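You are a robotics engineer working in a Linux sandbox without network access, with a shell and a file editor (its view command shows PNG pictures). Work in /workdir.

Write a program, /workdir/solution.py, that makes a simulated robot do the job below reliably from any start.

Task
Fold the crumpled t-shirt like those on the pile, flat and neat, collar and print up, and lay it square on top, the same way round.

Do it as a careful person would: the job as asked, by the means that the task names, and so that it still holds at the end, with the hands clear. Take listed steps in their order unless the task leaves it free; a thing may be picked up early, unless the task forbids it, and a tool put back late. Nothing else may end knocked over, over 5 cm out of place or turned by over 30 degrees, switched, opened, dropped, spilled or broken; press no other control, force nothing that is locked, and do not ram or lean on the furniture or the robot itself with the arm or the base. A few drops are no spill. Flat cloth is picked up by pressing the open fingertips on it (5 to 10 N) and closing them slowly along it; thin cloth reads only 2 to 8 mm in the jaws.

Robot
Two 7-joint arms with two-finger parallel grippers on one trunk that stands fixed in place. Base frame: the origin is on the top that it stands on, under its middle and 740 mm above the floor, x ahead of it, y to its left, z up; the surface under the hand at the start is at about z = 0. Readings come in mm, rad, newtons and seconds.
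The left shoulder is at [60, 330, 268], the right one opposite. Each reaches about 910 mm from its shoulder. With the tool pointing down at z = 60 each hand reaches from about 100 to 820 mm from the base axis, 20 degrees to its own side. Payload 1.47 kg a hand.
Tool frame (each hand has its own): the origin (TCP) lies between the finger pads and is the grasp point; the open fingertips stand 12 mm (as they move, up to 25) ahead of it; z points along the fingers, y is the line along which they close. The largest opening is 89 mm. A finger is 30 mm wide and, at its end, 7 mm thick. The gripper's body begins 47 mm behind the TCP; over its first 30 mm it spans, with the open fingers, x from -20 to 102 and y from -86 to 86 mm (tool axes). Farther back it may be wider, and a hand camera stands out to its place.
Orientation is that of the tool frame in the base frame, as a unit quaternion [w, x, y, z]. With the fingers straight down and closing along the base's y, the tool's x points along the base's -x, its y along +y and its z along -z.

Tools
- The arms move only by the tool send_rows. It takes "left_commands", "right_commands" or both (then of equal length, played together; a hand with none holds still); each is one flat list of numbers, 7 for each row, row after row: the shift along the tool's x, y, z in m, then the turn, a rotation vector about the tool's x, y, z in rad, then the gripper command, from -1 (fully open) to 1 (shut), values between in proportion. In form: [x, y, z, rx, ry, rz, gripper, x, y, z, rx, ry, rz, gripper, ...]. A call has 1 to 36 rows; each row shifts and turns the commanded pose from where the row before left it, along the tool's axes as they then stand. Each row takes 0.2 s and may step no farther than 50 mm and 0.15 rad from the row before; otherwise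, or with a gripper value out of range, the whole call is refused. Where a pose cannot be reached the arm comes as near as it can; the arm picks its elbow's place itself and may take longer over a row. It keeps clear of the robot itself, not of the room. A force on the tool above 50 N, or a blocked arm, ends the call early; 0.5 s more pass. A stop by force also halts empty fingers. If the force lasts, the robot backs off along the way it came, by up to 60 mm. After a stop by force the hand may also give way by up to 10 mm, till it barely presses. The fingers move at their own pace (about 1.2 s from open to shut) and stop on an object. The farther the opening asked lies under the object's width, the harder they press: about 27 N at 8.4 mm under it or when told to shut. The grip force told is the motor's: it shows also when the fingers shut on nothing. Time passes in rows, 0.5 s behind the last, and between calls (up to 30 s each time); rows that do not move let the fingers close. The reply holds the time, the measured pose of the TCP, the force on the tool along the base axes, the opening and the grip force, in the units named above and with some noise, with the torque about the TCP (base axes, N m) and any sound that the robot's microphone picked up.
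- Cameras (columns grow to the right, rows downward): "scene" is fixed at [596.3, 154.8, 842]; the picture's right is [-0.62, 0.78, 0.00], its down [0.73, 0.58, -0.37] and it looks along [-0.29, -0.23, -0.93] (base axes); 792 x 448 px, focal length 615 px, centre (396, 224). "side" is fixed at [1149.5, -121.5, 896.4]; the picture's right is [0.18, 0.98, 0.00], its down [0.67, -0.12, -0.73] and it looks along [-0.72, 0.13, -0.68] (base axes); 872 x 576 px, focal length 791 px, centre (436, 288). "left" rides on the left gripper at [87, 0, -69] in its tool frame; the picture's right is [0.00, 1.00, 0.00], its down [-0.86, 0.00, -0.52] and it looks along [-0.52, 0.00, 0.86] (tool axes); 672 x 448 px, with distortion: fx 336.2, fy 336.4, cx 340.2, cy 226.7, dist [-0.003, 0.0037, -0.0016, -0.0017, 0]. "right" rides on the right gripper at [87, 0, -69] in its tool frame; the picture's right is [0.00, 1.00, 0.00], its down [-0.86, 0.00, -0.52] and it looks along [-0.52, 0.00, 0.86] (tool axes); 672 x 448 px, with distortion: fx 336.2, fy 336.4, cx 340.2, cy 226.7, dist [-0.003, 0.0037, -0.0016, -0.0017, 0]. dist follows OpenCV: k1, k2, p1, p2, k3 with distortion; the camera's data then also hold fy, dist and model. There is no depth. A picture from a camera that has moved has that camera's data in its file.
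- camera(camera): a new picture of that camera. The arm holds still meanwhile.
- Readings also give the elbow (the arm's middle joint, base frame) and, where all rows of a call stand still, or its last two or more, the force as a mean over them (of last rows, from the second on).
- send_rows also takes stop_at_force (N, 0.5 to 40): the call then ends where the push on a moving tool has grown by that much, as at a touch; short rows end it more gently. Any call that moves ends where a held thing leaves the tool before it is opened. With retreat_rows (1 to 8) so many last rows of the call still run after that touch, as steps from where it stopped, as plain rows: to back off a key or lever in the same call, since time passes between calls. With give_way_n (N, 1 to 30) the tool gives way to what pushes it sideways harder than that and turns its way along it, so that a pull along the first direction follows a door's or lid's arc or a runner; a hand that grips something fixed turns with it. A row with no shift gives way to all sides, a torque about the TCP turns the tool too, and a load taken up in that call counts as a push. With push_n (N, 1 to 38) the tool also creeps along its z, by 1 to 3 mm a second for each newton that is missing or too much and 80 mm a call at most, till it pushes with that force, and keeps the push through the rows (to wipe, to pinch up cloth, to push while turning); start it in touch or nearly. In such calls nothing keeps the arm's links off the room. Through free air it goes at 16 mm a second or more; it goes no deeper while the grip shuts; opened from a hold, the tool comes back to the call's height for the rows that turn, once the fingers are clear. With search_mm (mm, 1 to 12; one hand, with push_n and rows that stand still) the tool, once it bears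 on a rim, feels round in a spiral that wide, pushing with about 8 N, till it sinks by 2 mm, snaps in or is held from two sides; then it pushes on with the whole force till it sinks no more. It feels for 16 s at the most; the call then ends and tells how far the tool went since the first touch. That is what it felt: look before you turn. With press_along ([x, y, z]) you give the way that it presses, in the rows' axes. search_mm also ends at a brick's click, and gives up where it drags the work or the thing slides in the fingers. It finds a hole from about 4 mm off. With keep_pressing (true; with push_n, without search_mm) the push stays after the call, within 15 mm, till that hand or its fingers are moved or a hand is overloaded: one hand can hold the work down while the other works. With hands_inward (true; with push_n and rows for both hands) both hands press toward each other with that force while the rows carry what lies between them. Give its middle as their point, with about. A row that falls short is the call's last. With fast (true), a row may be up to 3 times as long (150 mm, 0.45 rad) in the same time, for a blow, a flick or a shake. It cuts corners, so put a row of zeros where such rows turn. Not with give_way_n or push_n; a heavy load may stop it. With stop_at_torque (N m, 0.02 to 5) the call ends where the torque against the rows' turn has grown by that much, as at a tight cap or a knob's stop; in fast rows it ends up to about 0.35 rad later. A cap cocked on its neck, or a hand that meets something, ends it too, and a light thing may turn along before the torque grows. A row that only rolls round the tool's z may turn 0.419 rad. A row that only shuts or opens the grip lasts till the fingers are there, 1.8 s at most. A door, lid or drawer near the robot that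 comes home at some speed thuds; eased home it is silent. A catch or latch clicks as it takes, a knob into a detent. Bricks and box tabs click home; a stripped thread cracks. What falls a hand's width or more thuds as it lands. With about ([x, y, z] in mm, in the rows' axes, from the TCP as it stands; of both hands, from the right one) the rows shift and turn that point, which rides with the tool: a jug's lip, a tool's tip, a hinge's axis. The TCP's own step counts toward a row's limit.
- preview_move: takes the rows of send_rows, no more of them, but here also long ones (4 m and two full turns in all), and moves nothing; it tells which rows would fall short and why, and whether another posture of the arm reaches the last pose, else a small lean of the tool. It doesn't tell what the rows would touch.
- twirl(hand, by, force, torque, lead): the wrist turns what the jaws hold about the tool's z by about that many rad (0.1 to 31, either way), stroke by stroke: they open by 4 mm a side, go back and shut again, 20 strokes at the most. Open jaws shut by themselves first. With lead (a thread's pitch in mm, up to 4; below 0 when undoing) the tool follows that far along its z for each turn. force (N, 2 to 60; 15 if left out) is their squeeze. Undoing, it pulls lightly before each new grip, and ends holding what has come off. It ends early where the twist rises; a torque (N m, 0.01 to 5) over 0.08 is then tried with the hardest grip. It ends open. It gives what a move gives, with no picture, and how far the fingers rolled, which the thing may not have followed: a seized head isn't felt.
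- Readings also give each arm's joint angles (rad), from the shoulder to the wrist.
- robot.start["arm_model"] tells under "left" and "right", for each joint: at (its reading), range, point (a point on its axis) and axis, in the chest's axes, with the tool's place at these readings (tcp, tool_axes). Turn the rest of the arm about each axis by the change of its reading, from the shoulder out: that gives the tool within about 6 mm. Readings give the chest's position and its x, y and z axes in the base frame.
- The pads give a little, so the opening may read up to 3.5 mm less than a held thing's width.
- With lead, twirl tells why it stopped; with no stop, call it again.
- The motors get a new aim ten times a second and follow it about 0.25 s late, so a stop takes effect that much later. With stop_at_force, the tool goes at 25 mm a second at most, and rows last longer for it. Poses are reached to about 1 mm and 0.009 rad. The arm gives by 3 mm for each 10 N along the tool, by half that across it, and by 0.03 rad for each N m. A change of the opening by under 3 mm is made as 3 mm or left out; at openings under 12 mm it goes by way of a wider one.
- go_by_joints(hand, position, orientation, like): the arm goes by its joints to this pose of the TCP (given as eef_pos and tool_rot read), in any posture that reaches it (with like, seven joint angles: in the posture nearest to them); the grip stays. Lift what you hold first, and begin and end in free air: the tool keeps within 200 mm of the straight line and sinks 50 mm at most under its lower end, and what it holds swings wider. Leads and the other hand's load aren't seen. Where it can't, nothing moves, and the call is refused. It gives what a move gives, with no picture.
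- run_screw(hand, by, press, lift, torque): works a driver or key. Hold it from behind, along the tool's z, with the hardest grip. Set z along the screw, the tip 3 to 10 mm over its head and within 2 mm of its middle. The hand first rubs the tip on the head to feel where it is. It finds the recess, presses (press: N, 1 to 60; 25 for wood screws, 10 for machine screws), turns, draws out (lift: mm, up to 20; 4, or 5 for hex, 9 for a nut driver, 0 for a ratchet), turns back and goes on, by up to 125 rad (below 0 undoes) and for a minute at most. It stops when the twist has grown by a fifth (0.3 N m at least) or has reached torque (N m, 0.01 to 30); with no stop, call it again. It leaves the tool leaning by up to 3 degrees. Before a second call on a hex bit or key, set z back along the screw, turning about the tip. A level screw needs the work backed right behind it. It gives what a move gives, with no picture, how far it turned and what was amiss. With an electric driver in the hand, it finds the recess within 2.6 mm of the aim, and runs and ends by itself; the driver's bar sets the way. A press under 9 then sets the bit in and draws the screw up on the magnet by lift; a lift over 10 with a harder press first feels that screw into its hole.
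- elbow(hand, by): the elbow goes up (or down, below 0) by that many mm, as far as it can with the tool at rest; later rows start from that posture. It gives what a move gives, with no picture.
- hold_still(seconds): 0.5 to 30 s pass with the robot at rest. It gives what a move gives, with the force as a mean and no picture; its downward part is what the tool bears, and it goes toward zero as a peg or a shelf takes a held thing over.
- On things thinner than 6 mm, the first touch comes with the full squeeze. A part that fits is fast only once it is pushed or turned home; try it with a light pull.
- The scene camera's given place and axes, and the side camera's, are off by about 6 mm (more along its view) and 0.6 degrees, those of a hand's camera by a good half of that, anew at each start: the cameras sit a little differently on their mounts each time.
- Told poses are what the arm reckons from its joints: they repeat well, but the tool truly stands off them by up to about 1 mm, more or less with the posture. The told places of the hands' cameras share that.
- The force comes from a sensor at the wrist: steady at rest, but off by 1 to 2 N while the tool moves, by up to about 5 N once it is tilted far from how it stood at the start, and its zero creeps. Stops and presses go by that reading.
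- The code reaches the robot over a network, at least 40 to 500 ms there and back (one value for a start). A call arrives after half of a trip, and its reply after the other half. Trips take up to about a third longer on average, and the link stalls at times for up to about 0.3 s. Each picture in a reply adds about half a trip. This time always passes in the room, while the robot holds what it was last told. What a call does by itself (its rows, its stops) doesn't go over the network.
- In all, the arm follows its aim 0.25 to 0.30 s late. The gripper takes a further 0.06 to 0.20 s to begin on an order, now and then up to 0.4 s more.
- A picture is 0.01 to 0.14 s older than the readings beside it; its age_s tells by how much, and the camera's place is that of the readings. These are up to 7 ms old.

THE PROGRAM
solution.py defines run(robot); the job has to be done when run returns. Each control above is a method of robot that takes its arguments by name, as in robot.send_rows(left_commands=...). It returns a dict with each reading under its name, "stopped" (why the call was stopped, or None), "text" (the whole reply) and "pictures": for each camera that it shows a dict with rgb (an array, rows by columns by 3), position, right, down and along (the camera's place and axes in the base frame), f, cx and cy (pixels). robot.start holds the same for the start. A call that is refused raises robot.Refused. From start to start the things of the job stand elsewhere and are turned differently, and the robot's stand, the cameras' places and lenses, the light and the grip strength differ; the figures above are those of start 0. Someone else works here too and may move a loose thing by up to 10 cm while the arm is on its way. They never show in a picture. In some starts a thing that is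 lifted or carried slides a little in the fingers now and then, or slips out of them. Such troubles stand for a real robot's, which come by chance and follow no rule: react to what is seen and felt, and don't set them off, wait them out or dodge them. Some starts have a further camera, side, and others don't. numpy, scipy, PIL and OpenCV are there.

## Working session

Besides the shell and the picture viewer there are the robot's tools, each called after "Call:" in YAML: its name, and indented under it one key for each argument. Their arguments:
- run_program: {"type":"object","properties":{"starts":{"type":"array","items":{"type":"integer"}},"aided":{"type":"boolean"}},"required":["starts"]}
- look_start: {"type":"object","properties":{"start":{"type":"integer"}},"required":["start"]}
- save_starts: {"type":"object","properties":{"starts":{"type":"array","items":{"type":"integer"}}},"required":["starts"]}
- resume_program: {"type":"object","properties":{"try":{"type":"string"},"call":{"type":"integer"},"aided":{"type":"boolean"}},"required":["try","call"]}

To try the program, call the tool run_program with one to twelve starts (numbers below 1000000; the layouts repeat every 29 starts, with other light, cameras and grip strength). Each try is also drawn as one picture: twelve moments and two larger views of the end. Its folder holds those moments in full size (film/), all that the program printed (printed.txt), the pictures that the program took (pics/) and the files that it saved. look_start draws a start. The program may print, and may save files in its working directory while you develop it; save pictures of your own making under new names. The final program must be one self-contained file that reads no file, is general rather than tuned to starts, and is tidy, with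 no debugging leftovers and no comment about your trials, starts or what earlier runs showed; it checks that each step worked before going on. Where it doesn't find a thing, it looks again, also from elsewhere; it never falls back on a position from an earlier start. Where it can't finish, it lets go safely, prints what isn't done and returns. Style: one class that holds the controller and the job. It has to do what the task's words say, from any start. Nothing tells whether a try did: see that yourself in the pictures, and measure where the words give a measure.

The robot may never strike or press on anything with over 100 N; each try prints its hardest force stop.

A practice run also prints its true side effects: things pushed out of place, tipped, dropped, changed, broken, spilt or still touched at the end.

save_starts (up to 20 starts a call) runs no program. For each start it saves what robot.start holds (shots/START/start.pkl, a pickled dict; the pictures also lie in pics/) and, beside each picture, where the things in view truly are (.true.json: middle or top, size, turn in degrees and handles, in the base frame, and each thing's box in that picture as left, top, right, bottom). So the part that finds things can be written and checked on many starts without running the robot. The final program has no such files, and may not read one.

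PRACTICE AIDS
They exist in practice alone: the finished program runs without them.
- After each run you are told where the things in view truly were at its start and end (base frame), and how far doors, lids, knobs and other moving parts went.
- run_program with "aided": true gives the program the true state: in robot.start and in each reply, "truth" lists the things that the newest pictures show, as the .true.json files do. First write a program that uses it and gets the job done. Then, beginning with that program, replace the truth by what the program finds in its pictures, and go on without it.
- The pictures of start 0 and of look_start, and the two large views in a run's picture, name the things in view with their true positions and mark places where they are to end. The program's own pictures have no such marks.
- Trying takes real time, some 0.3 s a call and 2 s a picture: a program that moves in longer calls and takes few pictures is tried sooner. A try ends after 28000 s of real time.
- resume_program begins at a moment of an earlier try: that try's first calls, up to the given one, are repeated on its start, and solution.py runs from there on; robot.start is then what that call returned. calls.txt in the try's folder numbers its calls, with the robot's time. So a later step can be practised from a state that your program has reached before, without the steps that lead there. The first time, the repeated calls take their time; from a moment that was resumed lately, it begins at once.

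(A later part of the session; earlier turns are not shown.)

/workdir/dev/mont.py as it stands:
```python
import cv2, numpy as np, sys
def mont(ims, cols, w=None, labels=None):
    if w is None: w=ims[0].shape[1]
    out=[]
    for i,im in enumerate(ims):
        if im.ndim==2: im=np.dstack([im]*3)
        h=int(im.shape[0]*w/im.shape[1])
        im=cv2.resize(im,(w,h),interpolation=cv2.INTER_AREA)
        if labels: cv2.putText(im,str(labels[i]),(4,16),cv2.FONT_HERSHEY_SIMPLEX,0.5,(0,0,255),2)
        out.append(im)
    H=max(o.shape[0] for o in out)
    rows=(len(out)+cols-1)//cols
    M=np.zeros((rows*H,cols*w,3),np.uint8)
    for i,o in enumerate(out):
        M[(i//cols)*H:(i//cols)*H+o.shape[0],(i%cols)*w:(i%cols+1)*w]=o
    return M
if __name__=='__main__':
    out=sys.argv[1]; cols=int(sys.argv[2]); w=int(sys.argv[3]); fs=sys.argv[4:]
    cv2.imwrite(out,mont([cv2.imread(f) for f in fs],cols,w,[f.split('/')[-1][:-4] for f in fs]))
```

Call:
run_program:
  starts: [3,28,4,8,55,76,59,39,45,78,77,41]
  aided: true

```text
start 3: the program ran to its end; ended at 346 s after 136 calls; force stops 0; side effects: wj pile was pushed out of place; wj tee is still touched; picture: runs/024_start3/film.png
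truly, at the start (base frame, mm): blue work t-shirt middle [491.0, 13.0, 37.0], its own corners (two of the hem, then the upper outer ends) [[580.0, -46.0, 2.0], [467.0, -10.0, 2.0], [449.0, -127.0, 1.0], [565.0, 5.0, 1.0]], the middle of its top edge [346.0, 45.0, 2.0], 14% lying open; folded blue t-shirt middle [697.0, 347.0, 29.0], turned 30.0 degrees; folded blue t-shirt middle [699.0, 350.0, 9.0], turned 28.0 degrees
truly, at the end (base frame, mm): blue work t-shirt middle [597.0, 242.0, 52.0], its own corners (two of the hem, then the upper outer ends) [[480.0, 327.0, 41.0], [560.0, 359.0, 43.0], [523.0, 267.0, 40.0], [608.0, 315.0, 53.0]], the middle of its top edge [444.0, 364.0, 40.0], 27% lying open; folded blue t-shirt middle [579.0, 257.0, 29.0], turned 37.0 degrees; folded blue t-shirt middle [584.0, 267.0, 9.0], turned 34.0 degrees
variant {'redo': 1}
The print lies 12 mm along and -2 mm across from the pile's, turned by 2 degrees; the cloth reaches 6 mm past the pile's edges.
Starting over: forced redo
Traceback (most recent call last):
  File "solution.py", line 1415, in run
    MAIN(x)
    ~~~~^^^
  File "solution.py", line 1427, in <lambda>
    MAIN = lambda x: x.work()
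                     ~~~~~~^^
  File "solution.py", line 1218, in work
    self.open_out()
    ~~~~~~~~~~~~~^^
  File "solution.py", line 943, in open_out
    holder = self.take_first()
  File "solution.py", line 931, in take_first
    self.take_lowest(holder)
    ~~~~~~~~~~~~~~~~^^^^^^^^
  File "solution.py", line 1361, in method
    result = getattr(ShirtFolder, name)(self, *a, **k)
  File "solution.py", line 834, in take_lowest
    self.travel({free: [self.waiting(free)] * 2, holder: [stance(flat(here), max(here[2], 380), here[3]), way[0]]}, rest=3, slack=60)
    ~~~~~~~~~~~^^^^^^^^^^^^^^^^^^^^^^^^^^^^^^^^^^^^^^^^^^^^^^^^^^^^^^^^^^^^^^^^^^^^^^^^^^^^^^^^^^^^^^^^^^^^^^^^^^^^^^^^^^^^^^^^^^^^^^
  File "solution.py", line 310, in travel
    self.move(ways, **options)
    ~~~~~~~~~^^^^^^^^^^^^^^^^^
  File "solution.py", line 1325, in move
    super().move(paths, *a, **k)
    ~~~~~~~~~~~~^^^^^^^^^^^^^^^^
  File "solution.py", line 260, in move
    reply = self.call("send_rows", **{h + "_commands": self.rows(h, t) for h, t in part.items()}, **options)
  File "solution.py", line 1264, in call
    if self.now["clock"] > P.get("limit", 1e9) or time.time() - self.t0 > P.get("wall", 1e9): raise TimeoutError("dev limit")
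                                                                                              ^^^^^^^^^^^^^^^^^^^^^^^^^^^^^^^
TimeoutError: dev limit

clock 345.7 stage take_lowest

start 28: the program ran to its end; ended at 303 s after 130 calls; force stops 0; side effects: wj tee is still touched; picture: runs/024_start28/film.png
truly, at the start (base frame, mm): blue work t-shirt middle [439.0, -20.0, 37.0], its own corners (two of the hem, then the upper outer ends) [[513.0, -97.0, 2.0], [410.0, -38.0, 2.0], [367.0, -148.0, 1.0], [509.0, -44.0, 1.0]], the middle of its top edge [304.0, 42.0, 2.0], 14% lying open
truly, at the end (base frame, mm): blue work t-shirt middle [331.0, -101.0, 426.0], its own corners (two of the hem, then the upper outer ends) [[316.0, -328.0, 165.0], [286.0, -450.0, 551.0], [333.0, -97.0, 264.0], [312.0, 177.0, 271.0]], the middle of its top edge [329.0, 196.0, 512.0], 11% lying open
variant {'redo': 1}
The print lies 0 mm along and -0 mm across from the pile's, turned by 0 degrees; the cloth reaches 8 mm past the pile's edges.
Starting over: forced redo
Traceback (most recent call last):
  File "solution.py", line 1415, in run
    MAIN(x)
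    ~~~~^^^
  File "solution.py", line 1427, in <lambda>
    MAIN = lambda x: x.work()
                     ~~~~~~^^
  File "solution.py", line 1218, in work
    self.open_out()
    ~~~~~~~~~~~~~^^
  File "solution.py", line 952, in open_out
    elif not self.take_tip(free, span):
             ~~~~~~~~~~~~~^^^^^^^^^^^^
  File "solution.py", line 1361, in method
    result = getattr(ShirtFolder, name)(self, *a, **k)
  File "solution.py", line 902, in take_tip
    frame, holds, (tip,) = self.let_down(free, span, hem=False)
                           ~~~~~~~~~~~~~^^^^^^^^^^^^^^^^^^^^^^^
  File "solution.py", line 891, in let_down
    self.drape(frame, holds, -1, path, span - 12)
    ~~~~~~~~~~^^^^^^^^^^^^^^^^^^^^^^^^^^^^^^^^^^^
  File "solution.py", line 736, in drape
    self.carry([(here + (ways[0][0] - here) * 0.25, facing + (angle - facing) * 0.25, span, path[0][1], 0j), ways[0]], rest=2, slack=60)
    ~~~~~~~~~~^^^^^^^^^^^^^^^^^^^^^^^^^^^^^^^^^^^^^^^^^^^^^^^^^^^^^^^^^^^^^^^^^^^^^^^^^^^^^^^^^^^^^^^^^^^^^^^^^^^^^^^^^^^^^^^^^^^^^^^^^^
  File "solution.py", line 1340, in carry
    super().carry(ways, **k)
    ~~~~~~~~~~~~~^^^^^^^^^^^
  File "solution.py", line 381, in carry
    self.move(paths, **options)
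    ~~~~~~~~~^^^^^^^^^^^^^^^^^^
  File "solution.py", line 1325, in move
    super().move(paths, *a, **k)
    ~~~~~~~~~~~~^^^^^^^^^^^^^^^^
  File "solution.py", line 260, in move
    reply = self.call("send_rows", **{h + "_commands": self.rows(h, t) for h, t in part.items()}, **options)
  File "solution.py", line 1264, in call
    if self.now["clock"] > P.get("limit", 1e9) or time.time() - self.t0 > P.get("wall", 1e9): raise TimeoutError("dev limit")
                                                                                              ^^^^^^^^^^^^^^^^^^^^^^^^^^^^^^^
TimeoutError: dev limit

clock 302.7 stage take_tip

start 4: the program ran to its end; ended at 263 s after 101 calls; force stops 0; side effects: wj tee is still touched; picture: runs/024_start4/film.png
truly, at the start (base frame, mm): blue work t-shirt middle [417.0, -45.0, 37.0], its own corners (two of the hem, then the upper outer ends) [[511.0, -95.0, 2.0], [395.0, -70.0, 2.0], [387.0, -188.0, 1.0], [491.0, -46.0, 1.0]], the middle of its top edge [270.0, -27.0, 2.0], 14% lying open; folded blue t-shirt middle [603.0, 355.0, 29.0], turned 52.0 degrees; folded blue t-shirt middle [600.0, 359.0, 9.0], turned 49.0 degrees
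truly, at the end (base frame, mm): blue work t-shirt middle [339.0, -147.0, 64.0], its own corners (two of the hem, then the upper outer ends) [[258.0, -390.0, 9.0], [303.0, -291.0, 369.0], [393.0, -140.0, 2.0], [396.0, 84.0, 6.0]], the middle of its top edge [441.0, 60.0, 3.0], 20% lying open; folded blue t-shirt middle [603.0, 355.0, 29.0], turned 52.0 degrees; folded blue t-shirt middle [600.0, 359.0, 9.0], turned 49.0 degrees
variant {'break_lay': 1}
Starting over: forced failure
Traceback (most recent call last):
  File "solution.py", line 1415, in run
    MAIN(x)
    ~~~~^^^
  File "solution.py", line 1427, in <lambda>
    MAIN = lambda x: x.work()
                     ~~~~~~^^
  File "solution.py", line 1218, in work
    self.open_out()
    ~~~~~~~~~~~~~^^
  File "solution.py", line 946, in open_out
    self.take_lowest(holder)
    ~~~~~~~~~~~~~~~~^^^^^^^^
  File "solution.py", line 1361, in method
    result = getattr(ShirtFolder, name)(self, *a, **k)
  File "solution.py", line 837, in take_lowest
    self.take_end(free, world(frame, 100), -frame[1])
    ~~~~~~~~~~~~~^^^^^^^^^^^^^^^^^^^^^^^^^^^^^^^^^^^^
  File "solution.py", line 1350, in method
    result = getattr(super(Dev, self), name)(*a, **k)
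  File "solution.py", line 824, in take_end
    return self.pinch({free: place}, ridge)[free]
           ~~~~~~~~~~^^^^^^^^^^^^^^^^^^^^^^
  File "solution.py", line 1315, in pinch
    result = super().pinch(places, *a, **k)
  File "solution.py", line 427, in pinch
    self.travel({h: [state] for h, state in above.items()})
    ~~~~~~~~~~~^^^^^^^^^^^^^^^^^^^^^^^^^^^^^^^^^^^^^^^^^^^^
  File "solution.py", line 310, in travel
    self.move(ways, **options)
    ~~~~~~~~~^^^^^^^^^^^^^^^^^
  File "solution.py", line 1325, in move
    super().move(paths, *a, **k)
    ~~~~~~~~~~~~^^^^^^^^^^^^^^^^
  File "solution.py", line 260, in move
    reply = self.call("send_rows", **{h + "_commands": self.rows(h, t) for h, t in part.items()}, **options)
  File "solution.py", line 1264, in call
    if self.now["clock"] > P.get("limit", 1e9) or time.time() - self.t0 > P.get("wall", 1e9): raise TimeoutError("dev limit")
                                                                                              ^^^^^^^^^^^^^^^^^^^^^^^^^^^^^^^
TimeoutError: dev limit

clock 262.9 stage take_lowest

start 8: the program ran to its end; ended at 309 s after 119 calls; force stops 0; side effects: wj tee is still touched; picture: runs/024_start8/film.png
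truly, at the start (base frame, mm): blue work t-shirt middle [414.0, -42.0, 37.0], its own corners (two of the hem, then the upper outer ends) [[488.0, -119.0, 2.0], [385.0, -60.0, 2.0], [342.0, -170.0, 1.0], [485.0, -66.0, 1.0]], the middle of its top edge [279.0, 20.0, 2.0], 14% lying open; folded blue t-shirt middle [634.0, 277.0, 29.0], turned 33.0 degrees; folded blue t-shirt middle [637.0, 283.0, 9.0], turned 31.0 degrees
truly, at the end (base frame, mm): blue work t-shirt middle [315.0, -47.0, 253.0], its own corners (two of the hem, then the upper outer ends) [[354.0, 168.0, 524.0], [310.0, -261.0, 530.0], [339.0, -278.0, 37.0], [306.0, 240.0, 63.0]], the middle of its top edge [296.0, -69.0, 3.0], 11% lying open
variant {'break_halve': 2}
Trying again: forced failure
Starting over: forced failure
Traceback (most recent call last):
  File "solution.py", line 1415, in run
    MAIN(x)
    ~~~~^^^
  File "solution.py", line 1427, in <lambda>
    MAIN = lambda x: x.work()
                     ~~~~~~^^
  File "solution.py", line 1219, in work
    self.lay_out()
    ~~~~~~~~~~~~^^
  File "solution.py", line 1396, in _broken3
    _lay(self)
    ~~~~^^^^^^
  File "solution.py", line 1361, in method
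    result = getattr(ShirtFolder, name)(self, *a, **k)
  File "solution.py", line 983, in lay_out
    span = self.spread()
  File "solution.py", line 844, in spread
    return self.stretch(730, 3.0)
           ~~~~~~~~~~~~^^^^^^^^^^
  File "solution.py", line 1350, in method
    result = getattr(super(Dev, self), name)(*a, **k)
  File "solution.py", line 455, in stretch
    self.carry([(middle, angle, limit, self.tip("left")[2], 0j)], step=25, stop_at_force=pull, slack=80)
    ~~~~~~~~~~^^^^^^^^^^^^^^^^^^^^^^^^^^^^^^^^^^^^^^^^^^^^^^^^^^^^^^^^^^^^^^^^^^^^^^^^^^^^^^^^^^^^^^^^^^
  File "solution.py", line 1340, in carry
    super().carry(ways, **k)
    ~~~~~~~~~~~~~^^^^^^^^^^^
  File "solution.py", line 381, in carry
    self.move(paths, **options)
    ~~~~~~~~~^^^^^^^^^^^^^^^^^^
  File "solution.py", line 1325, in move
    super().move(paths, *a, **k)
    ~~~~~~~~~~~~^^^^^^^^^^^^^^^^
  File "solution.py", line 260, in move
    reply = self.call("send_rows", **{h + "_commands": self.rows(h, t) for h, t in part.items()}, **options)
  File "solution.py", line 1264, in call
    if self.now["clock"] > P.get("limit", 1e9) or time.time() - self.t0 > P.get("wall", 1e9): raise TimeoutError("dev limit")
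                                                                                              ^^^^^^^^^^^^^^^^^^^^^^^^^^^^^^^
TimeoutError: dev limit

clock 309.1 stage lay_out

start 55: the program ran to its end; ended at 277 s after 94 calls; force stops 0; side effects: wj tee is still touched; picture: runs/024_start55/film.png
truly, at the start (base frame, mm): blue work t-shirt middle [550.0, -45.0, 37.0], its own corners (two of the hem, then the upper outer ends) [[650.0, -9.0, 2.0], [554.0, -79.0, 2.0], [637.0, -163.0, 1.0], [600.0, 9.0, 1.0]], the middle of its top edge [438.0, -143.0, 2.0], 14% lying open; folded blue t-shirt middle [406.0, 343.0, 29.0], turned 84.0 degrees; folded blue t-shirt middle [401.0, 357.0, 9.0], turned 82.0 degrees
truly, at the end (base frame, mm): blue work t-shirt middle [609.0, -87.0, 35.0], its own corners (two of the hem, then the upper outer ends) [[564.0, -421.0, 2.0], [526.0, -326.0, 2.0], [633.0, 176.0, 10.0], [508.0, -75.0, 1.0]], the middle of its top edge [647.0, 142.0, 103.0], 25% lying open; folded blue t-shirt middle [406.0, 343.0, 29.0], turned 84.0 degrees; folded blue t-shirt middle [401.0, 357.0, 9.0], turned 82.0 degrees
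variant {'break_tuck': 2}
Traceback (most recent call last):
  File "solution.py", line 1415, in run
    MAIN(x)
    ~~~~^^^
  File "solution.py", line 1427, in <lambda>
    MAIN = lambda x: x.work()
                     ~~~~~~^^
  File "solution.py", line 1218, in work
    self.open_out()
    ~~~~~~~~~~~~~^^
  File "solution.py", line 959, in open_out
    self.fingers([other(holder)], [60])
    ~~~~~~~~~~~~^^^^^^^^^^^^^^^^^^^^^^^
  File "solution.py", line 316, in fingers
    stopped = self.call("send_rows", **{h + "_commands": rows for h in hands}, **options)["stopped"]
              ~~~~~~~~~^^^^^^^^^^^^^^^^^^^^^^^^^^^^^^^^^^^^^^^^^^^^^^^^^^^^^^^^^^^^^^^^^^
  File "solution.py", line 1264, in call
    if self.now["clock"] > P.get("limit", 1e9) or time.time() - self.t0 > P.get("wall", 1e9): raise TimeoutError("dev limit")
                                                                                              ^^^^^^^^^^^^^^^^^^^^^^^^^^^^^^^
TimeoutError: dev limit

clock 276.6 stage take_tip

start 76: the program ran to its end; ended at 300 s after 96 calls; force stops 1, the hardest at 50 N; side effects: wj tee is still touched; picture: runs/024_start76/film.png
truly, at the start (base frame, mm): blue work t-shirt middle [178.0, -164.0, 37.0], its own corners (two of the hem, then the upper outer ends) [[207.0, -267.0, 2.0], [144.0, -166.0, 2.0], [54.0, -242.0, 1.0], [229.0, -219.0, 1.0]], the middle of its top edge [89.0, -46.0, 2.0], 14% lying open; folded blue t-shirt middle [638.0, -212.0, 29.0], turned 9.0 degrees; folded blue t-shirt middle [636.0, -207.0, 9.0], turned 7.0 degrees
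truly, at the end (base frame, mm): blue work t-shirt middle [258.0, 112.0, 38.0], its own corners (two of the hem, then the upper outer ends) [[350.0, -156.0, 14.0], [543.0, 253.0, 2.0], [345.0, 313.0, 122.0], [132.0, -68.0, 196.0]], the middle of its top edge [209.0, 125.0, 16.0], 41% lying open
variant {}
Starting over: a move was stopped: stopped in row 2 (right hand): the force on the tool passed its limit at 50 N (the readings are from after the stop); the commanded pose is now the measured one
Going on although the cloth left the right hand
Traceback (most recent call last):
  File "solution.py", line 1415, in run
    MAIN(x)
    ~~~~^^^
  File "solution.py", line 1427, in <lambda>
    MAIN = lambda x: x.work()
                     ~~~~~~^^
  File "solution.py", line 1218, in work
    self.open_out()
    ~~~~~~~~~~~~~^^
  File "solution.py", line 956, in open_out
    if self.take_hem(other(holder)):
       ~~~~~~~~~~~~~^^^^^^^^^^^^^^^
  File "solution.py", line 1361, in method
    result = getattr(ShirtFolder, name)(self, *a, **k)
  File "solution.py", line 910, in take_hem
    frame, holds, tips = self.let_down(free, span, hem=True)
                         ~~~~~~~~~~~~~^^^^^^^^^^^^^^^^^^^^^^
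  File "solution.py", line 896, in let_down
    self.release([free], opening=60)
    ~~~~~~~~~~~~^^^^^^^^^^^^^^^^^^^^
  File "solution.py", line 1345, in release
    super().release(hands, *a, **k)
    ~~~~~~~~~~~~~~~^^^^^^^^^^^^^^^^
  File "solution.py", line 446, in release
    self.fingers(hands, [opening])
    ~~~~~~~~~~~~^^^^^^^^^^^^^^^^^^
  File "solution.py", line 316, in fingers
    stopped = self.call("send_rows", **{h + "_commands": rows for h in hands}, **options)["stopped"]
              ~~~~~~~~~^^^^^^^^^^^^^^^^^^^^^^^^^^^^^^^^^^^^^^^^^^^^^^^^^^^^^^^^^^^^^^^^^^
  File "solution.py", line 1264, in call
    if self.now["clock"] > P.get("limit", 1e9) or time.time() - self.t0 > P.get("wall", 1e9): raise TimeoutError("dev limit")
                                                                                              ^^^^^^^^^^^^^^^^^^^^^^^^^^^^^^^
TimeoutError: dev limit

clock 300.3 stage take_hem

start 59: the program ran to its end; ended at 346 s after 125 calls; force stops 0; side effects: none; picture: runs/024_start59/film.png
truly, at the start (base frame, mm): blue work t-shirt middle [224.0, 40.0, 37.0], its own corners (two of the hem, then the upper outer ends) [[330.0, 25.0, 2.0], [212.0, 8.0, 2.0], [245.0, -105.0, 1.0], [294.0, 64.0, 1.0]], the middle of its top edge [79.0, 6.0, 2.0], 14% lying open; folded blue t-shirt middle [477.0, 400.0, 29.0], turned 38.0 degrees; folded blue t-shirt middle [483.0, 410.0, 9.0], turned 35.0 degrees
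truly, at the end (base frame, mm): blue work t-shirt middle [475.0, 358.0, 53.0], its own corners (two of the hem, then the upper outer ends) [[351.0, 451.0, 41.0], [410.0, 464.0, 41.0], [421.0, 353.0, 40.0], [484.0, 405.0, 51.0]], the middle of its top edge [346.0, 491.0, 41.0], 28% lying open; folded blue t-shirt middle [452.0, 372.0, 29.0], turned 39.0 degrees; folded blue t-shirt middle [453.0, 383.0, 9.0], turned 38.0 degrees
variant {}
Traceback (most recent call last):
  File "solution.py", line 1415, in run
    MAIN(x)
    ~~~~^^^
  File "solution.py", line 1427, in <lambda>
    MAIN = lambda x: x.work()
                     ~~~~~~^^
  File "solution.py", line 1222, in work
    self.attempt(self.pat)
    ~~~~~~~~~~~~^^^^^^^^^^
  File "solution.py", line 1173, in attempt
    step()
    ~~~~^^
  File "solution.py", line 1361, in method
    result = getattr(ShirtFolder, name)(self, *a, **k)
  File "solution.py", line 1151, in pat
    self.make_way(hand)
    ~~~~~~~~~~~~~^^^^^^
  File "solution.py", line 347, in make_way
    self.travel({idle: [self.nook(idle, self.berth(idle), 720) if self.holds(idle) else self.waiting(idle)]}, slack=80)
    ~~~~~~~~~~~^^^^^^^^^^^^^^^^^^^^^^^^^^^^^^^^^^^^^^^^^^^^^^^^^^^^^^^^^^^^^^^^^^^^^^^^^^^^^^^^^^^^^^^^^^^^^^^^^^^^^^^^
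  File "solution.py", line 310, in travel
    self.move(ways, **options)
    ~~~~~~~~~^^^^^^^^^^^^^^^^^
  File "solution.py", line 1325, in move
    super().move(paths, *a, **k)
    ~~~~~~~~~~~~^^^^^^^^^^^^^^^^
  File "solution.py", line 260, in move
    reply = self.call("send_rows", **{h + "_commands": self.rows(h, t) for h, t in part.items()}, **options)
  File "solution.py", line 1264, in call
    if self.now["clock"] > P.get("limit", 1e9) or time.time() - self.t0 > P.get("wall", 1e9): raise TimeoutError("dev limit")
                                                                                              ^^^^^^^^^^^^^^^^^^^^^^^^^^^^^^^
TimeoutError: dev limit

clock 345.6 stage pat

start 39: the program ran to its end; ended at 297 s after 128 calls; force stops 0; side effects: wj pile was pushed out of place; picture: runs/024_start39/film.png
truly, at the start (base frame, mm): blue work t-shirt middle [337.0, 7.0, 37.0], its own corners (two of the hem, then the upper outer ends) [[444.0, 9.0, 2.0], [331.0, -27.0, 2.0], [383.0, -133.0, 1.0], [403.0, 42.0, 1.0]], the middle of its top edge [201.0, -51.0, 2.0], 15% lying open; folded blue t-shirt middle [575.0, 309.0, 29.0], turned 64.0 degrees
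truly, at the end (base frame, mm): blue work t-shirt middle [570.0, 205.0, 52.0], its own corners (two of the hem, then the upper outer ends) [[495.0, 248.0, 56.0], [536.0, 281.0, 48.0], [531.0, 189.0, 49.0], [490.0, 291.0, 50.0]], the middle of its top edge [376.0, 297.0, 41.0], 32% lying open; folded blue t-shirt middle [538.0, 203.0, 29.0], turned 66.0 degrees; folded blue t-shirt middle [536.0, 212.0, 9.0], turned 65.0 degrees
variant {}
Traceback (most recent call last):
  File "solution.py", line 1415, in run
    MAIN(x)
    ~~~~^^^
  File "solution.py", line 1427, in <lambda>
    MAIN = lambda x: x.work()
                     ~~~~~~^^
  File "solution.py", line 1223, in work
    self.twice(self.inspect)
    ~~~~~~~~~~^^^^^^^^^^^^^^
  File "solution.py", line 1181, in twice
    step()
    ~~~~^^
  File "solution.py", line 1376, in _redone
    _inspect(self)
    ~~~~~~~~^^^^^^
  File "solution.py", line 1361, in method
    result = getattr(ShirtFolder, name)(self, *a, **k)
  File "solution.py", line 1159, in inspect
    frame = self.top_print(FOLD + 20 - 40j)
  File "solution.py", line 1084, in top_print
    self.make_way(hand)
    ~~~~~~~~~~~~~^^^^^^
  File "solution.py", line 347, in make_way
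    self.travel({idle: [self.nook(idle, self.berth(idle), 720) if self.holds(idle) else self.waiting(idle)]}, slack=80)
    ~~~~~~~~~~~^^^^^^^^^^^^^^^^^^^^^^^^^^^^^^^^^^^^^^^^^^^^^^^^^^^^^^^^^^^^^^^^^^^^^^^^^^^^^^^^^^^^^^^^^^^^^^^^^^^^^^^^
  File "solution.py", line 310, in travel
    self.move(ways, **options)
    ~~~~~~~~~^^^^^^^^^^^^^^^^^
  File "solution.py", line 1325, in move
    super().move(paths, *a, **k)
    ~~~~~~~~~~~~^^^^^^^^^^^^^^^^
  File "solution.py", line 260, in move
    reply = self.call("send_rows", **{h + "_commands": self.rows(h, t) for h, t in part.items()}, **options)
  File "solution.py", line 1264, in call
    if self.now["clock"] > P.get("limit", 1e9) or time.time() - self.t0 > P.get("wall", 1e9): raise TimeoutError("dev limit")
                                                                                              ^^^^^^^^^^^^^^^^^^^^^^^^^^^^^^^
TimeoutError: dev limit

clock 296.7 stage inspect

start 45: the program ran to its end; ended at 313 s after 133 calls; force stops 0; side effects: none; picture: runs/024_start45/film.png
truly, at the start (base frame, mm): blue work t-shirt middle [516.0, 56.0, 37.0], its own corners (two of the hem, then the upper outer ends) [[619.0, 28.0, 2.0], [501.0, 26.0, 2.0], [520.0, -91.0, 1.0], [589.0, 71.0, 1.0]], the middle of its top edge [368.0, 40.0, 2.0], 14% lying open; folded blue t-shirt middle [733.0, 354.0, 29.0], turned 45.0 degrees; folded blue t-shirt middle [735.0, 364.0, 9.0], turned 42.0 degrees
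truly, at the end (base frame, mm): blue work t-shirt middle [755.0, 360.0, 51.0], its own corners (two of the hem, then the upper outer ends) [[632.0, 436.0, 41.0], [688.0, 485.0, 41.0], [729.0, 355.0, 40.0], [752.0, 413.0, 52.0]], the middle of its top edge [619.0, 478.0, 41.0], 28% lying open
variant {}
The print lies 6 mm along and -1 mm across from the pile's, turned by 1 degrees; the cloth reaches 19 mm past the pile's edges.
clock 313.2 stage return_pile

start 78: the program ran to its end; ended at 291 s after 121 calls; force stops 0; side effects: wj pile was pushed out of place; wj tee is still touched; picture: runs/024_start78/film.png
truly, at the start (base frame, mm): blue work t-shirt middle [248.0, -7.0, 37.0], its own corners (two of the hem, then the upper outer ends) [[326.0, -80.0, 2.0], [220.0, -27.0, 2.0], [183.0, -139.0, 1.0], [320.0, -27.0, 1.0]], the middle of its top edge [110.0, 47.0, 2.0], 14% lying open; folded blue t-shirt middle [418.0, 270.0, 29.0], turned 51.0 degrees; folded blue t-shirt middle [416.0, 274.0, 9.0], turned 48.0 degrees
truly, at the end (base frame, mm): blue work t-shirt middle [474.0, 301.0, 50.0], its own corners (two of the hem, then the upper outer ends) [[324.0, 358.0, 41.0], [378.0, 400.0, 41.0], [412.0, 285.0, 40.0], [432.0, 335.0, 60.0]], the middle of its top edge [322.0, 405.0, 41.0], 29% lying open; folded blue t-shirt middle [462.0, 313.0, 29.0], turned 53.0 degrees; folded blue t-shirt middle [453.0, 311.0, 9.0], turned 52.0 degrees
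variant {}
Traceback (most recent call last):
  File "solution.py", line 1415, in run
    MAIN(x)
    ~~~~^^^
  File "solution.py", line 1427, in <lambda>
    MAIN = lambda x: x.work()
                     ~~~~~~^^
  File "solution.py", line 1222, in work
    self.attempt(self.pat)
    ~~~~~~~~~~~~^^^^^^^^^^
  File "solution.py", line 1173, in attempt
    step()
    ~~~~^^
  File "solution.py", line 1361, in method
    result = getattr(ShirtFolder, name)(self, *a, **k)
  File "solution.py", line 1155, in pat
    self.move({hand: [state + stance(0j, z, 0) for z in (40, 130)]}, step=25, slack=40)
    ~~~~~~~~~^^^^^^^^^^^^^^^^^^^^^^^^^^^^^^^^^^^^^^^^^^^^^^^^^^^^^^^^^^^^^^^^^^^^^^^^^^
  File "solution.py", line 1325, in move
    super().move(paths, *a, **k)
    ~~~~~~~~~~~~^^^^^^^^^^^^^^^^
  File "solution.py", line 260, in move
    reply = self.call("send_rows", **{h + "_commands": self.rows(h, t) for h, t in part.items()}, **options)
  File "solution.py", line 1264, in call
    if self.now["clock"] > P.get("limit", 1e9) or time.time() - self.t0 > P.get("wall", 1e9): raise TimeoutError("dev limit")
                                                                                              ^^^^^^^^^^^^^^^^^^^^^^^^^^^^^^^
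TimeoutError: dev limit

clock 291.2 stage pat

start 77: the program ran to its end; ended at 306 s after 136 calls; force stops 0; side effects: none; picture: runs/024_start77/film.png
truly, at the start (base frame, mm): blue work t-shirt middle [268.0, -35.0, 37.0], its own corners (two of the hem, then the upper outer ends) [[371.0, -64.0, 2.0], [252.0, -65.0, 2.0], [269.0, -182.0, 1.0], [341.0, -21.0, 1.0]], the middle of its top edge [120.0, -50.0, 2.0], 15% lying open; folded blue t-shirt middle [452.0, 274.0, 29.0], turned 47.0 degrees; folded blue t-shirt middle [453.0, 282.0, 9.0], turned 45.0 degrees
truly, at the end (base frame, mm): blue work t-shirt middle [455.0, 266.0, 52.0], its own corners (two of the hem, then the upper outer ends) [[333.0, 311.0, 41.0], [360.0, 359.0, 41.0], [395.0, 290.0, 40.0], [453.0, 336.0, 58.0]], the middle of its top edge [301.0, 382.0, 31.0], 29% lying open
variant {}
The print lies 23 mm along and 11 mm across from the pile's, turned by 5 degrees; the cloth reaches -1 mm past the pile's edges.
clock 306.4 stage return_pile

start 41: the program ran to its end; ended at 302 s after 131 calls; force stops 0; side effects: none; picture: runs/024_start41/film.png
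truly, at the start (base frame, mm): blue work t-shirt middle [372.0, 159.0, 37.0], its own corners (two of the hem, then the upper outer ends) [[445.0, 80.0, 2.0], [343.0, 141.0, 2.0], [297.0, 32.0, 1.0], [442.0, 133.0, 1.0]], the middle of its top edge [238.0, 223.0, 2.0], 14% lying open; folded blue t-shirt middle [559.0, 485.0, 29.0], turned 61.0 degrees; folded blue t-shirt middle [560.0, 492.0, 9.0], turned 58.0 degrees
truly, at the end (base frame, mm): blue work t-shirt middle [584.0, 477.0, 51.0], its own corners (two of the hem, then the upper outer ends) [[444.0, 497.0, 49.0], [510.0, 519.0, 46.0], [504.0, 460.0, 40.0], [538.0, 514.0, 54.0]], the middle of its top edge [405.0, 565.0, 41.0], 30% lying open
variant {}
The print lies 11 mm along and 0 mm across from the pile's, turned by -0 degrees; the cloth reaches 14 mm past the pile's edges.
clock 301.4 stage return_pile
```

```bash
cd /workdir; python3 /tmp/h.py 024 3 28 4 8 55 76 | cut -c1-200
```

```text
runs/024_start3/log.txt
   [4] t=8 w=16 ===== take_lobe
   [8] t=15 pinch r 445,-91 S2:36/H1:84
   [11] t=25 w=159 ===== take_lowest
   [15] t=39 pinch l 444,53 H0:37/S3:151
   [20] t=56 w=890 ===== take_tip
   [22] t=59   HANG l H0:30/H1:412 w=4.1 r S2:42/N:330 w=4.1 span 706 z 508 210 475 45 182
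   [28] t=71 pinch l 452,140 S3:24/H1:130
   [31] t=85 w=1442 ===== take_hem
   [35] t=95   HANG l S3:22/N:359 w=4.4 r S2:42/N:342 w=4.1 span 632 z 75 126 570 567 424
   [47] t=116 pinch r 379,-206 H1:28/S2:102 l 353,222 H0:45/S3:237
   [54] t=143   HANG l H0:35/H1:426 w=4.1 r H1:34/H0:408 w=2.4 span 415 z 702 667 187 175 75
   [57] t=147 PRINTS [[(441, -6), '-8.8deg']]
   [60] t=155 w=2506 ===== halve
   [73] t=189 w=2945 ===== draw_pile
   [83] t=213 w=2982 ===== tuck
   [97] t=250 w=3491 ===== pat
   [105] t=272 w=3632 ===== inspect
   [109] t=275 w=3640 ===== recover
   [109] t=275 w=3640 ===== get_clear
   [112] t=282 w=3646 ===== take_lobe
   [121] t=293 w=3667 ===== take_back
   [125] t=301 pinch l 409,378 N:76/H0:91
   [136] t=346 w=4141 ===== take_lowest
runs/024_start4/log.txt
   [4] t=8 w=14 ===== take_lobe
   [8] t=14 pinch r 385,-156 S2:32/H1:87
   [11] t=26 w=224 ===== take_lowest
   [15] t=40 pinch l 420,77 H0:41/S3:121
   [20] t=55 w=974 ===== take_tip
   [22] t=58   HANG l H0:37/H1:399 w=5.6 r S2:32/N:348 w=4.4 span 693 z 489 204 476 58 172
   [28] t=69 pinch l 428,103 S3:23/H1:125
   [31] t=77 w=1397 ===== take_hem
   [35] t=88   HANG l S3:20/N:350 w=3.6 r S2:32/N:350 w=4.4 span 636 z 80 112 565 573 430
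   [47] t=106 pinch r 320,-181 H1:34/S2:141 l 253,245 H0:41/S3:280
   [54] t=137 w=2226 ===== recover
   [54] t=137 w=2226 ===== get_clear
   [57] t=143 w=2311 ===== take_lowest
   [61] t=154 pinch r 281,-12 S2:40/N:122
   [66] t=170 w=2751 ===== take_tip
   [68] t=173   HANG l H0:34/H1:428 w=2.9 r S2:36/N:102 w=4.0 span 699 z 459 172 484 278 414
   [74] t=184 pinch l 317,-166 S3:39/H1:177
   [78] t=194 w=3206 ===== take_lowest
   [82] t=207 pinch r 234,341 H1:44/S2:50
   [96] t=248 w=3926 ===== take_lowest
   [100] t=260 pinch l 325,76 S3:72/N:117
runs/024_start8/log.txt
   [4] t=7 w=15 ===== take_lobe
   [8] t=15 pinch r 347,-139 S2:31/H1:88
   [11] t=26 w=188 ===== take_lowest
   [15] t=40 pinch l 412,-8 H0:36/S3:157
   [20] t=62 w=1087 ===== take_tip
   [22] t=65   HANG l H0:37/H1:434 w=4.3 r S2:29/N:328 w=4.3 span 713 z 510 193 476 47 185
   [28] t=76 pinch l 414,12 S3:30/H1:129
   [31] t=86 w=1485 ===== take_hem
   [35] t=97   HANG l S3:28/N:342 w=3.6 r S2:30/N:341 w=4.0 span 617 z 78 123 565 572 428
   [47] t=117 pinch r 372,-234 H1:34/S2:114 l 297,187 H0:51/S3:235
   [55] t=145   HANG l H0:38/H1:415 w=3.6 r H1:29/H0:417 w=3.6 span 416 z 705 675 207 177 86
   [58] t=149 PRINTS [[(418, -6), '-18.9deg']]
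   [61] t=157 w=2495 ===== get_clear
   [64] t=163 w=2502 ===== recover
   [64] t=163 w=2502 ===== get_clear
   [67] t=167 w=2508 ===== take_lobe
   [74] t=175 pinch r 456,-243 S2:44/N:235
   [77] t=184 w=2625 ===== take_lowest
   [81] t=198 pinch l 357,55 H0:37/S3:220
   [86] t=219 w=3172 ===== take_tip
   [88] t=223   HANG l H0:37/H1:439 w=4.3 r S2:33/N:265 w=4.7 span 718 z 499 171 479 64 244
   [94] t=235 pinch l 397,-45 S3:24/H1:142
   [97] t=244 w=3510 ===== take_hem
   [101] t=255   HANG l S3:13/N:342 w=4.0 r S2:35/N:252 w=4.3 span 560 z 66 78 553 573 477
   [113] t=276 pinch r 264,-242 H1:39/N:258 l 247,192 H0:51/S3:302
runs/024_start28/log.txt
   [4] t=7 w=14 ===== take_lobe
   [8] t=14 pinch r 373,-115 S2:34/H1:85
   [11] t=23 w=140 ===== take_lowest
   [15] t=36 pinch l 358,-3 H0:40/S3:176
   [20] t=58 w=1012 ===== take_tip
   [22] t=61   HANG l H0:41/H1:404 w=5.3 r S2:33/N:323 w=3.9 span 700 z 495 216 485 67 191
   [28] t=72 pinch l 397,12 S3:16/H1:116
   [31] t=85 w=1481 ===== take_hem
   [35] t=95   HANG l S3:15/N:346 w=3.9 r S2:32/N:339 w=3.9 span 618 z 75 128 577 574 429
   [47] t=114 pinch r 368,-304 H1:20/S2:140 l 254,101 H0:48/S3:239
   [54] t=134   HANG l H0:39/H1:406 w=3.9 r H1:18/H0:404 w=3.9 span 410 z 658 679 215 198 86
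   [57] t=138 PRINTS [[(496, -21), '8.2deg']]
   [60] t=145 w=2413 ===== halve
   [73] t=172 w=2946 ===== draw_pile
   [76] t=175 w=2953 ===== tuck
   [90] t=211 w=3490 ===== pat
   [98] t=234 w=3635 ===== inspect
   [102] t=237 w=3642 ===== recover
   [102] t=237 w=3642 ===== get_clear
   [105] t=243 w=3649 ===== take_lobe
   [114] t=253 w=3669 ===== take_back
   [118] t=260 pinch l 462,266 N:78/H0:89
   [121] t=271 w=3776 ===== take_lowest
   [125] t=285 pinch r 342,0 H1:24/H0:78
   [130] t=303 w=4131 ===== take_tip
runs/024_start55/log.txt
   [4] t=8 w=13 ===== take_lobe
   [8] t=16 pinch r 608,-146 S2:34/H1:86
   [11] t=27 w=157 ===== take_lowest
   [15] t=42 pinch l 497,-113 H0:33/S3:90
   [20] t=61 w=1020 ===== take_tip
   [22] t=63   HANG l H0:36/S3:69 w=7.2 r S2:25/N:325 w=4.0 span 662 z 485 462 486 433 459
   [28] t=76 pinch l 557,-137 N:83/H1:162
   [32] t=91 w=1623 ===== take_lowest
   [36] t=106 pinch r 359,-72 H0:67/H1:70
   [41] t=124 w=2098 ===== take_tip
   [43] t=126   HANG l N:141/S3:287 w=3.6 r H1:42/H0:62 w=4.9 span 696 z 470 465 209 445 413
   [49] t=138 pinch r 539,-20 S3:62/S2:84
   [53] t=154 w=2620 ===== take_lowest
   [57] t=169 pinch l 489,17 H1:27/H0:208
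   [62] t=186 w=3050 ===== take_tip
   [64] t=188   HANG l H1:21/H0:415 w=5.6 r S3:36/N:343 w=3.2 span 718 z 189 498 48 479 185
   [70] t=203 pinch l 471,-226 N:115/H0:192
   [74] t=215 w=3410 ===== take_lowest
   [78] t=229 pinch r 505,-32 H0:86/H1:122
   [83] t=248 w=3843 ===== take_tip
   [85] t=251   HANG l N:100/S2:250 w=4.0 r H0:71/H1:304 w=4.3 span 667 z 423 213 246 188 398
   [91] t=262 pinch r 527,-32 S3:61/S2:234
runs/024_start76/log.txt
   [4] t=8 w=15 ===== take_lobe
   [8] t=18 pinch r 111,-70 N:33/H1:102
   [12] t=36 w=296 ===== take_lowest
   [16] t=52 pinch l 248,-27 H0:65/H1:81
   [21] t=76 w=1140 ===== take_tip
   [23] t=79   HANG l H0:48/H1:336 w=3.1 r N:58/S2:303 w=3.1 span 718 z 471 202 218 213 440
   [32] t=99 pinch l 344,-266 S2:31/N:152
   [34] t=104 w=1541 FAILED a move was stopped: stopped in row 2 (right hand): the force on the tool passed its l
   [35] t=104 w=1550 ===== recover
   [35] t=104 w=1550 ===== get_clear
   [38] t=113 w=1564 ===== take_lobe
   [45] t=124 pinch l 224,222 H0:31/H1:117
   [48] t=138 w=1716 ===== take_lowest
   [53] t=156 pinch r 216,70 S2:40/N:98
   [58] t=180 w=2533 ===== take_tip
   [60] t=183   HANG l H0:25/H1:411 w=3.1 r S2:23/N:285 w=4.8 span 676 z 491 176 498 78 234
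   [66] t=196 pinch r 316,304 S3:19/H1:145
   [70] t=212 w=2995 ===== take_lowest
   [74] t=227 pinch l 332,11 H1:24/S2:113
   [79] t=250 w=3517 ===== take_tip
   [81] t=254   HANG l H1:25/H0:370 w=2.7 r S3:20/N:357 w=4.0 span 718 z 233 484 7 487 167
   [87] t=267 pinch l 492,173 S2:29/H0:199
   [90] t=280 w=3880 ===== take_hem
   [94] t=293   HANG l S2:27/N:356 w=3.6 r S3:18/N:355 w=3.6 span 646 z 78 64 589 573 426
```

```bash
cd /workdir; python3 /tmp/h.py 024 59 39 45 78 77 41 | cut -c1-200; cat /tmp/q.py; grep -c " elbo" runs/024_*/log.txt
```

```text
runs/024_start39/log.txt
   [4] t=7 w=13 ===== take_lobe
   [8] t=13 pinch r 361,-108 S2:33/H1:86
   [11] t=22 w=156 ===== slide_pile
   [22] t=44 w=580 ===== take_lowest
   [26] t=56 pinch l 339,16 H0:34/S3:143
   [31] t=73 w=1231 ===== take_tip
   [33] t=76   HANG l H0:34/H1:374 w=3.5 r S2:35/N:324 w=4.0 span 676 z 499 228 504 36 178
   [39] t=86 pinch l 440,94 S3:28/H1:140
   [42] t=95 w=1625 ===== take_hem
   [46] t=105   HANG l S3:29/N:347 w=4.0 r S2:35/N:315 w=4.0 span 590 z 79 98 581 570 428
   [58] t=122 pinch r 239,-126 H1:39/N:249 l 245,301 H0:39/S3:263
   [68] t=156   HANG l H0:30/H1:428 w=2.8 r H1:24/H0:419 w=3.5 span 409 z 683 694 189 162 58
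   [71] t=160 PRINTS [[(477, 130), '-17.7deg']]
   [74] t=166 w=2773 ===== halve
   [95] t=218 w=3467 ===== draw_pile
   [105] t=237 w=3509 ===== tuck
   [120] t=278 w=3983 ===== pat
   [128] t=297 w=4105 ===== inspect
runs/024_start41/log.txt
   [4] t=8 w=14 ===== take_lobe
   [8] t=14 pinch r 303,66 S2:35/H1:85
   [11] t=26 w=234 ===== take_lowest
   [15] t=39 pinch l 478,48 H0:37/S3:162
   [20] t=57 w=1010 ===== take_tip
   [22] t=61   HANG l H0:40/H1:389 w=4.4 r S2:30/N:331 w=4.4 span 701 z 487 217 483 51 184
   [28] t=71 pinch l 514,151 S3:23/H1:138
   [31] t=80 w=1453 ===== take_hem
   [35] t=90   HANG l S3:15/N:355 w=4.0 r S2:29/N:344 w=4.4 span 634 z 74 118 567 573 429
   [47] t=109 pinch r 319,-89 H1:31/S2:156 l 259,341 H0:45/S3:246
   [60] t=147   HANG l H0:42/H1:400 w=3.5 r H1:31/H0:408 w=3.5 span 400 z 688 680 218 172 83
   [63] t=151 PRINTS [[(406, 156), '-10.3deg']]
   [66] t=158 w=2724 ===== halve
   [81] t=194 w=3300 ===== draw_pile
   [91] t=216 w=3360 ===== tuck
   [106] t=255 w=3831 ===== pat
   [114] t=274 w=3943 ===== inspect
   [118] t=277 w=3949 ===== return_pile
   [118] t=277 w=3949 ===== slide_pile
runs/024_start45/log.txt
   [4] t=8 w=14 ===== take_lobe
   [8] t=14 pinch r 509,-60 S2:33/H1:86
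   [11] t=24 w=152 ===== take_lowest
   [15] t=38 pinch l 465,38 H0:40/S3:158
   [20] t=56 w=951 ===== take_tip
   [22] t=58   HANG l H0:36/H1:405 w=4.0 r S2:33/N:328 w=4.0 span 711 z 502 209 473 39 186
   [28] t=70 pinch l 440,154 S3:19/H1:125
   [31] t=78 w=1356 ===== take_hem
   [35] t=89   HANG l S3:15/N:356 w=4.0 r S2:32/N:345 w=4.0 span 644 z 76 131 567 583 437
   [47] t=108 pinch r 393,-140 H1:19/S2:130 l 306,266 H0:51/S3:277
   [54] t=130   HANG l H0:36/H1:391 w=3.6 r H1:26/H0:404 w=4.0 span 402 z 699 701 218 192 89
   [57] t=134 PRINTS [[(398, 61), '-17.2deg']]
   [60] t=141 w=2285 ===== halve
   [73] t=169 w=2761 ===== draw_pile
   [90] t=209 w=2832 ===== tuck
   [106] t=257 w=3515 ===== pat
   [114] t=280 w=3653 ===== inspect
   [120] t=288 w=3666 ===== return_pile
   [120] t=288 w=3666 ===== slide_pile
runs/024_start59/log.txt
   [4] t=8 w=15 ===== take_lobe
   [8] t=18 pinch r 230,-80 S2:29/H1:90
   [11] t=28 w=158 ===== slide_pile
   [24] t=64 w=849 ===== take_lowest
   [28] t=78 pinch l 446,151 H0:35/S3:157
   [33] t=98 w=1400 ===== take_tip
   [35] t=101   HANG l H0:28/H1:420 w=4.0 r S2:29/N:334 w=4.4 span 718 z 509 196 485 29 178
   [41] t=114 pinch l 444,215 S3:14/H1:142
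   [44] t=128 w=1897 ===== take_hem
   [48] t=140   HANG l S3:7/N:360 w=3.6 r S2:30/N:348 w=4.0 span 645 z 70 120 570 580 430
   [60] t=163 pinch r 319,-68 H1:37/S2:150 l 262,363 H0:49/S3:248
   [73] t=210   HANG l H0:46/H1:403 w=3.6 r H1:26/H0:425 w=3.6 span 404 z 680 686 195 198 79
   [76] t=215 PRINTS [[(414, 185), '-6.5deg']]
   [79] t=224 w=3165 ===== halve
   [93] t=261 w=3599 ===== draw_pile
   [110] t=301 w=3661 ===== tuck
   [125] t=346 w=4105 ===== pat
runs/024_start77/log.txt
   [4] t=7 w=14 ===== take_lobe
   [8] t=14 pinch r 257,-152 S2:32/H1:87
   [11] t=24 w=169 ===== slide_pile
   [22] t=48 w=664 ===== take_lowest
   [26] t=60 pinch l 302,39 H0:34/S3:229
   [31] t=78 w=1310 ===== take_tip
   [33] t=81   HANG l H0:39/H1:393 w=4.3 r S2:30/N:331 w=4.0 span 689 z 495 214 493 28 174
   [39] t=92 pinch l 423,107 S3:33/H1:113
   [42] t=100 w=1675 ===== take_hem
   [46] t=111   HANG l S3:33/N:343 w=4.0 r S2:32/N:322 w=4.0 span 595 z 81 105 573 574 429
   [58] t=131 pinch r 263,-143 H1:36/N:250 l 260,280 H0:43/S3:261
   [68] t=166   HANG l H0:31/H1:411 w=2.9 r H1:31/H0:401 w=4.0 span 403 z 685 671 178 167 57
   [71] t=170 PRINTS [[(439, 105), '-20.1deg']]
   [74] t=177 w=2765 ===== halve
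   [87] t=206 w=3200 ===== draw_pile
   [97] t=226 w=3236 ===== tuck
   [111] t=261 w=3704 ===== pat
   [119] t=283 w=3828 ===== inspect
   [123] t=286 w=3835 ===== return_pile
   [123] t=286 w=3835 ===== slide_pile
runs/024_start78/log.txt
   [4] t=7 w=11 ===== take_lobe
   [8] t=14 pinch r 192,-99 S2:41/H1:77
   [11] t=24 w=164 ===== slide_pile
   [22] t=49 w=668 ===== take_lowest
   [26] t=60 pinch l 478,46 H0:30/S3:170
   [31] t=77 w=1302 ===== take_tip
   [33] t=80   HANG l H0:32/H1:398 w=5.3 r S2:50/N:333 w=4.2 span 671 z 501 201 484 43 177
   [39] t=91 pinch l 475,178 S3:24/H1:131
   [42] t=104 w=1792 ===== take_hem
   [46] t=114   HANG l S3:21/N:350 w=3.4 r S2:51/N:345 w=4.2 span 625 z 79 133 564 570 423
   [58] t=132 pinch r 357,-101 H1:41/S2:103 l 278,323 H0:49/S3:212
   [70] t=176   HANG l H0:42/H1:398 w=3.4 r H1:35/H0:388 w=4.2 span 391 z 699 691 194 180 81
   [73] t=180 PRINTS [[(434, 159), '-11.3deg']]
   [76] t=187 w=3084 ===== halve
   [89] t=215 w=3531 ===== draw_pile
   [99] t=236 w=3575 ===== tuck
   [114] t=272 w=4006 ===== pat
import glob,cv2,sys,re,json,ast,numpy as np
sys.path.insert(0,'/workdir/dev'); from replay import *
from mont import mont
ims=[];labs=[]
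for r in sys.argv[1:]:
    b,s=r.split('/'); d=f'/workdir/runs/{b}_start{s}'; L=open(d+'/log.txt').read().split('\n')
    num=lambda l:int(l[1:l.index(']')]) if l.startswith('[') else -1
    i=next(k for k,l in enumerate(L) if '===== inspect' in l)
    pl=[ast.literal_eval(l[l.index('{'):]) for l in L[:i] if '   pile ' in l]
    t=next(l for l in L[i:] if ' truth ' in l); T=ast.literal_eval(t[t.index('{'):])
    j=max(k for k in range(i) if 'FIND_PILE True' in L[k]); m=re.search(r"\((-?\d+), (-?\d+)\), '(-?[\d.]+)deg",L[j-1]); fr=(complex(int(m[1]),int(m[2])),unit(float(m[3])))
    top=[p for p in pl if p['centre'][2]>20]
    if top and abs(complex(*top[-1]['centre'][:2])-world(fr,41))<30: slab=(complex(*top[-1]['centre'][:2]),unit(top[-1].get('yaw',top[-1].get('turn',0))+90))
    else: slab=(world(fr,41),fr[1]); print('(est)',end='')
    C=np.array(T['corners']); c=local(slab,flat(C)); o=np.argsort(np.angle(c)); 
    sq=[l for l in L[:i] if 'SQUARED' in l][-1].split('SQUARED')[1]
    print(r,[(round(c[k].real),round(c[k].imag),round(C[k,2])) for k in o],'top',T['top_z'],sq,[l.split('BORDER')[1] for l in L[:i] if 'BORDER' in l][-1],'slab-vs-print',np.round(local(fr,slab[0])),round(azimuth(slab[1]/fr[1]),1))
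runs/024_start28/log.txt:0
runs/024_start3/log.txt:0
runs/024_start39/log.txt:3
runs/024_start4/log.txt:1
runs/024_start41/log.txt:3
runs/024_start45/log.txt:1
runs/024_start55/log.txt:0
runs/024_start59/log.txt:3
runs/024_start76/log.txt:1
runs/024_start77/log.txt:2
runs/024_start78/log.txt:1
runs/024_start8/log.txt:2
```

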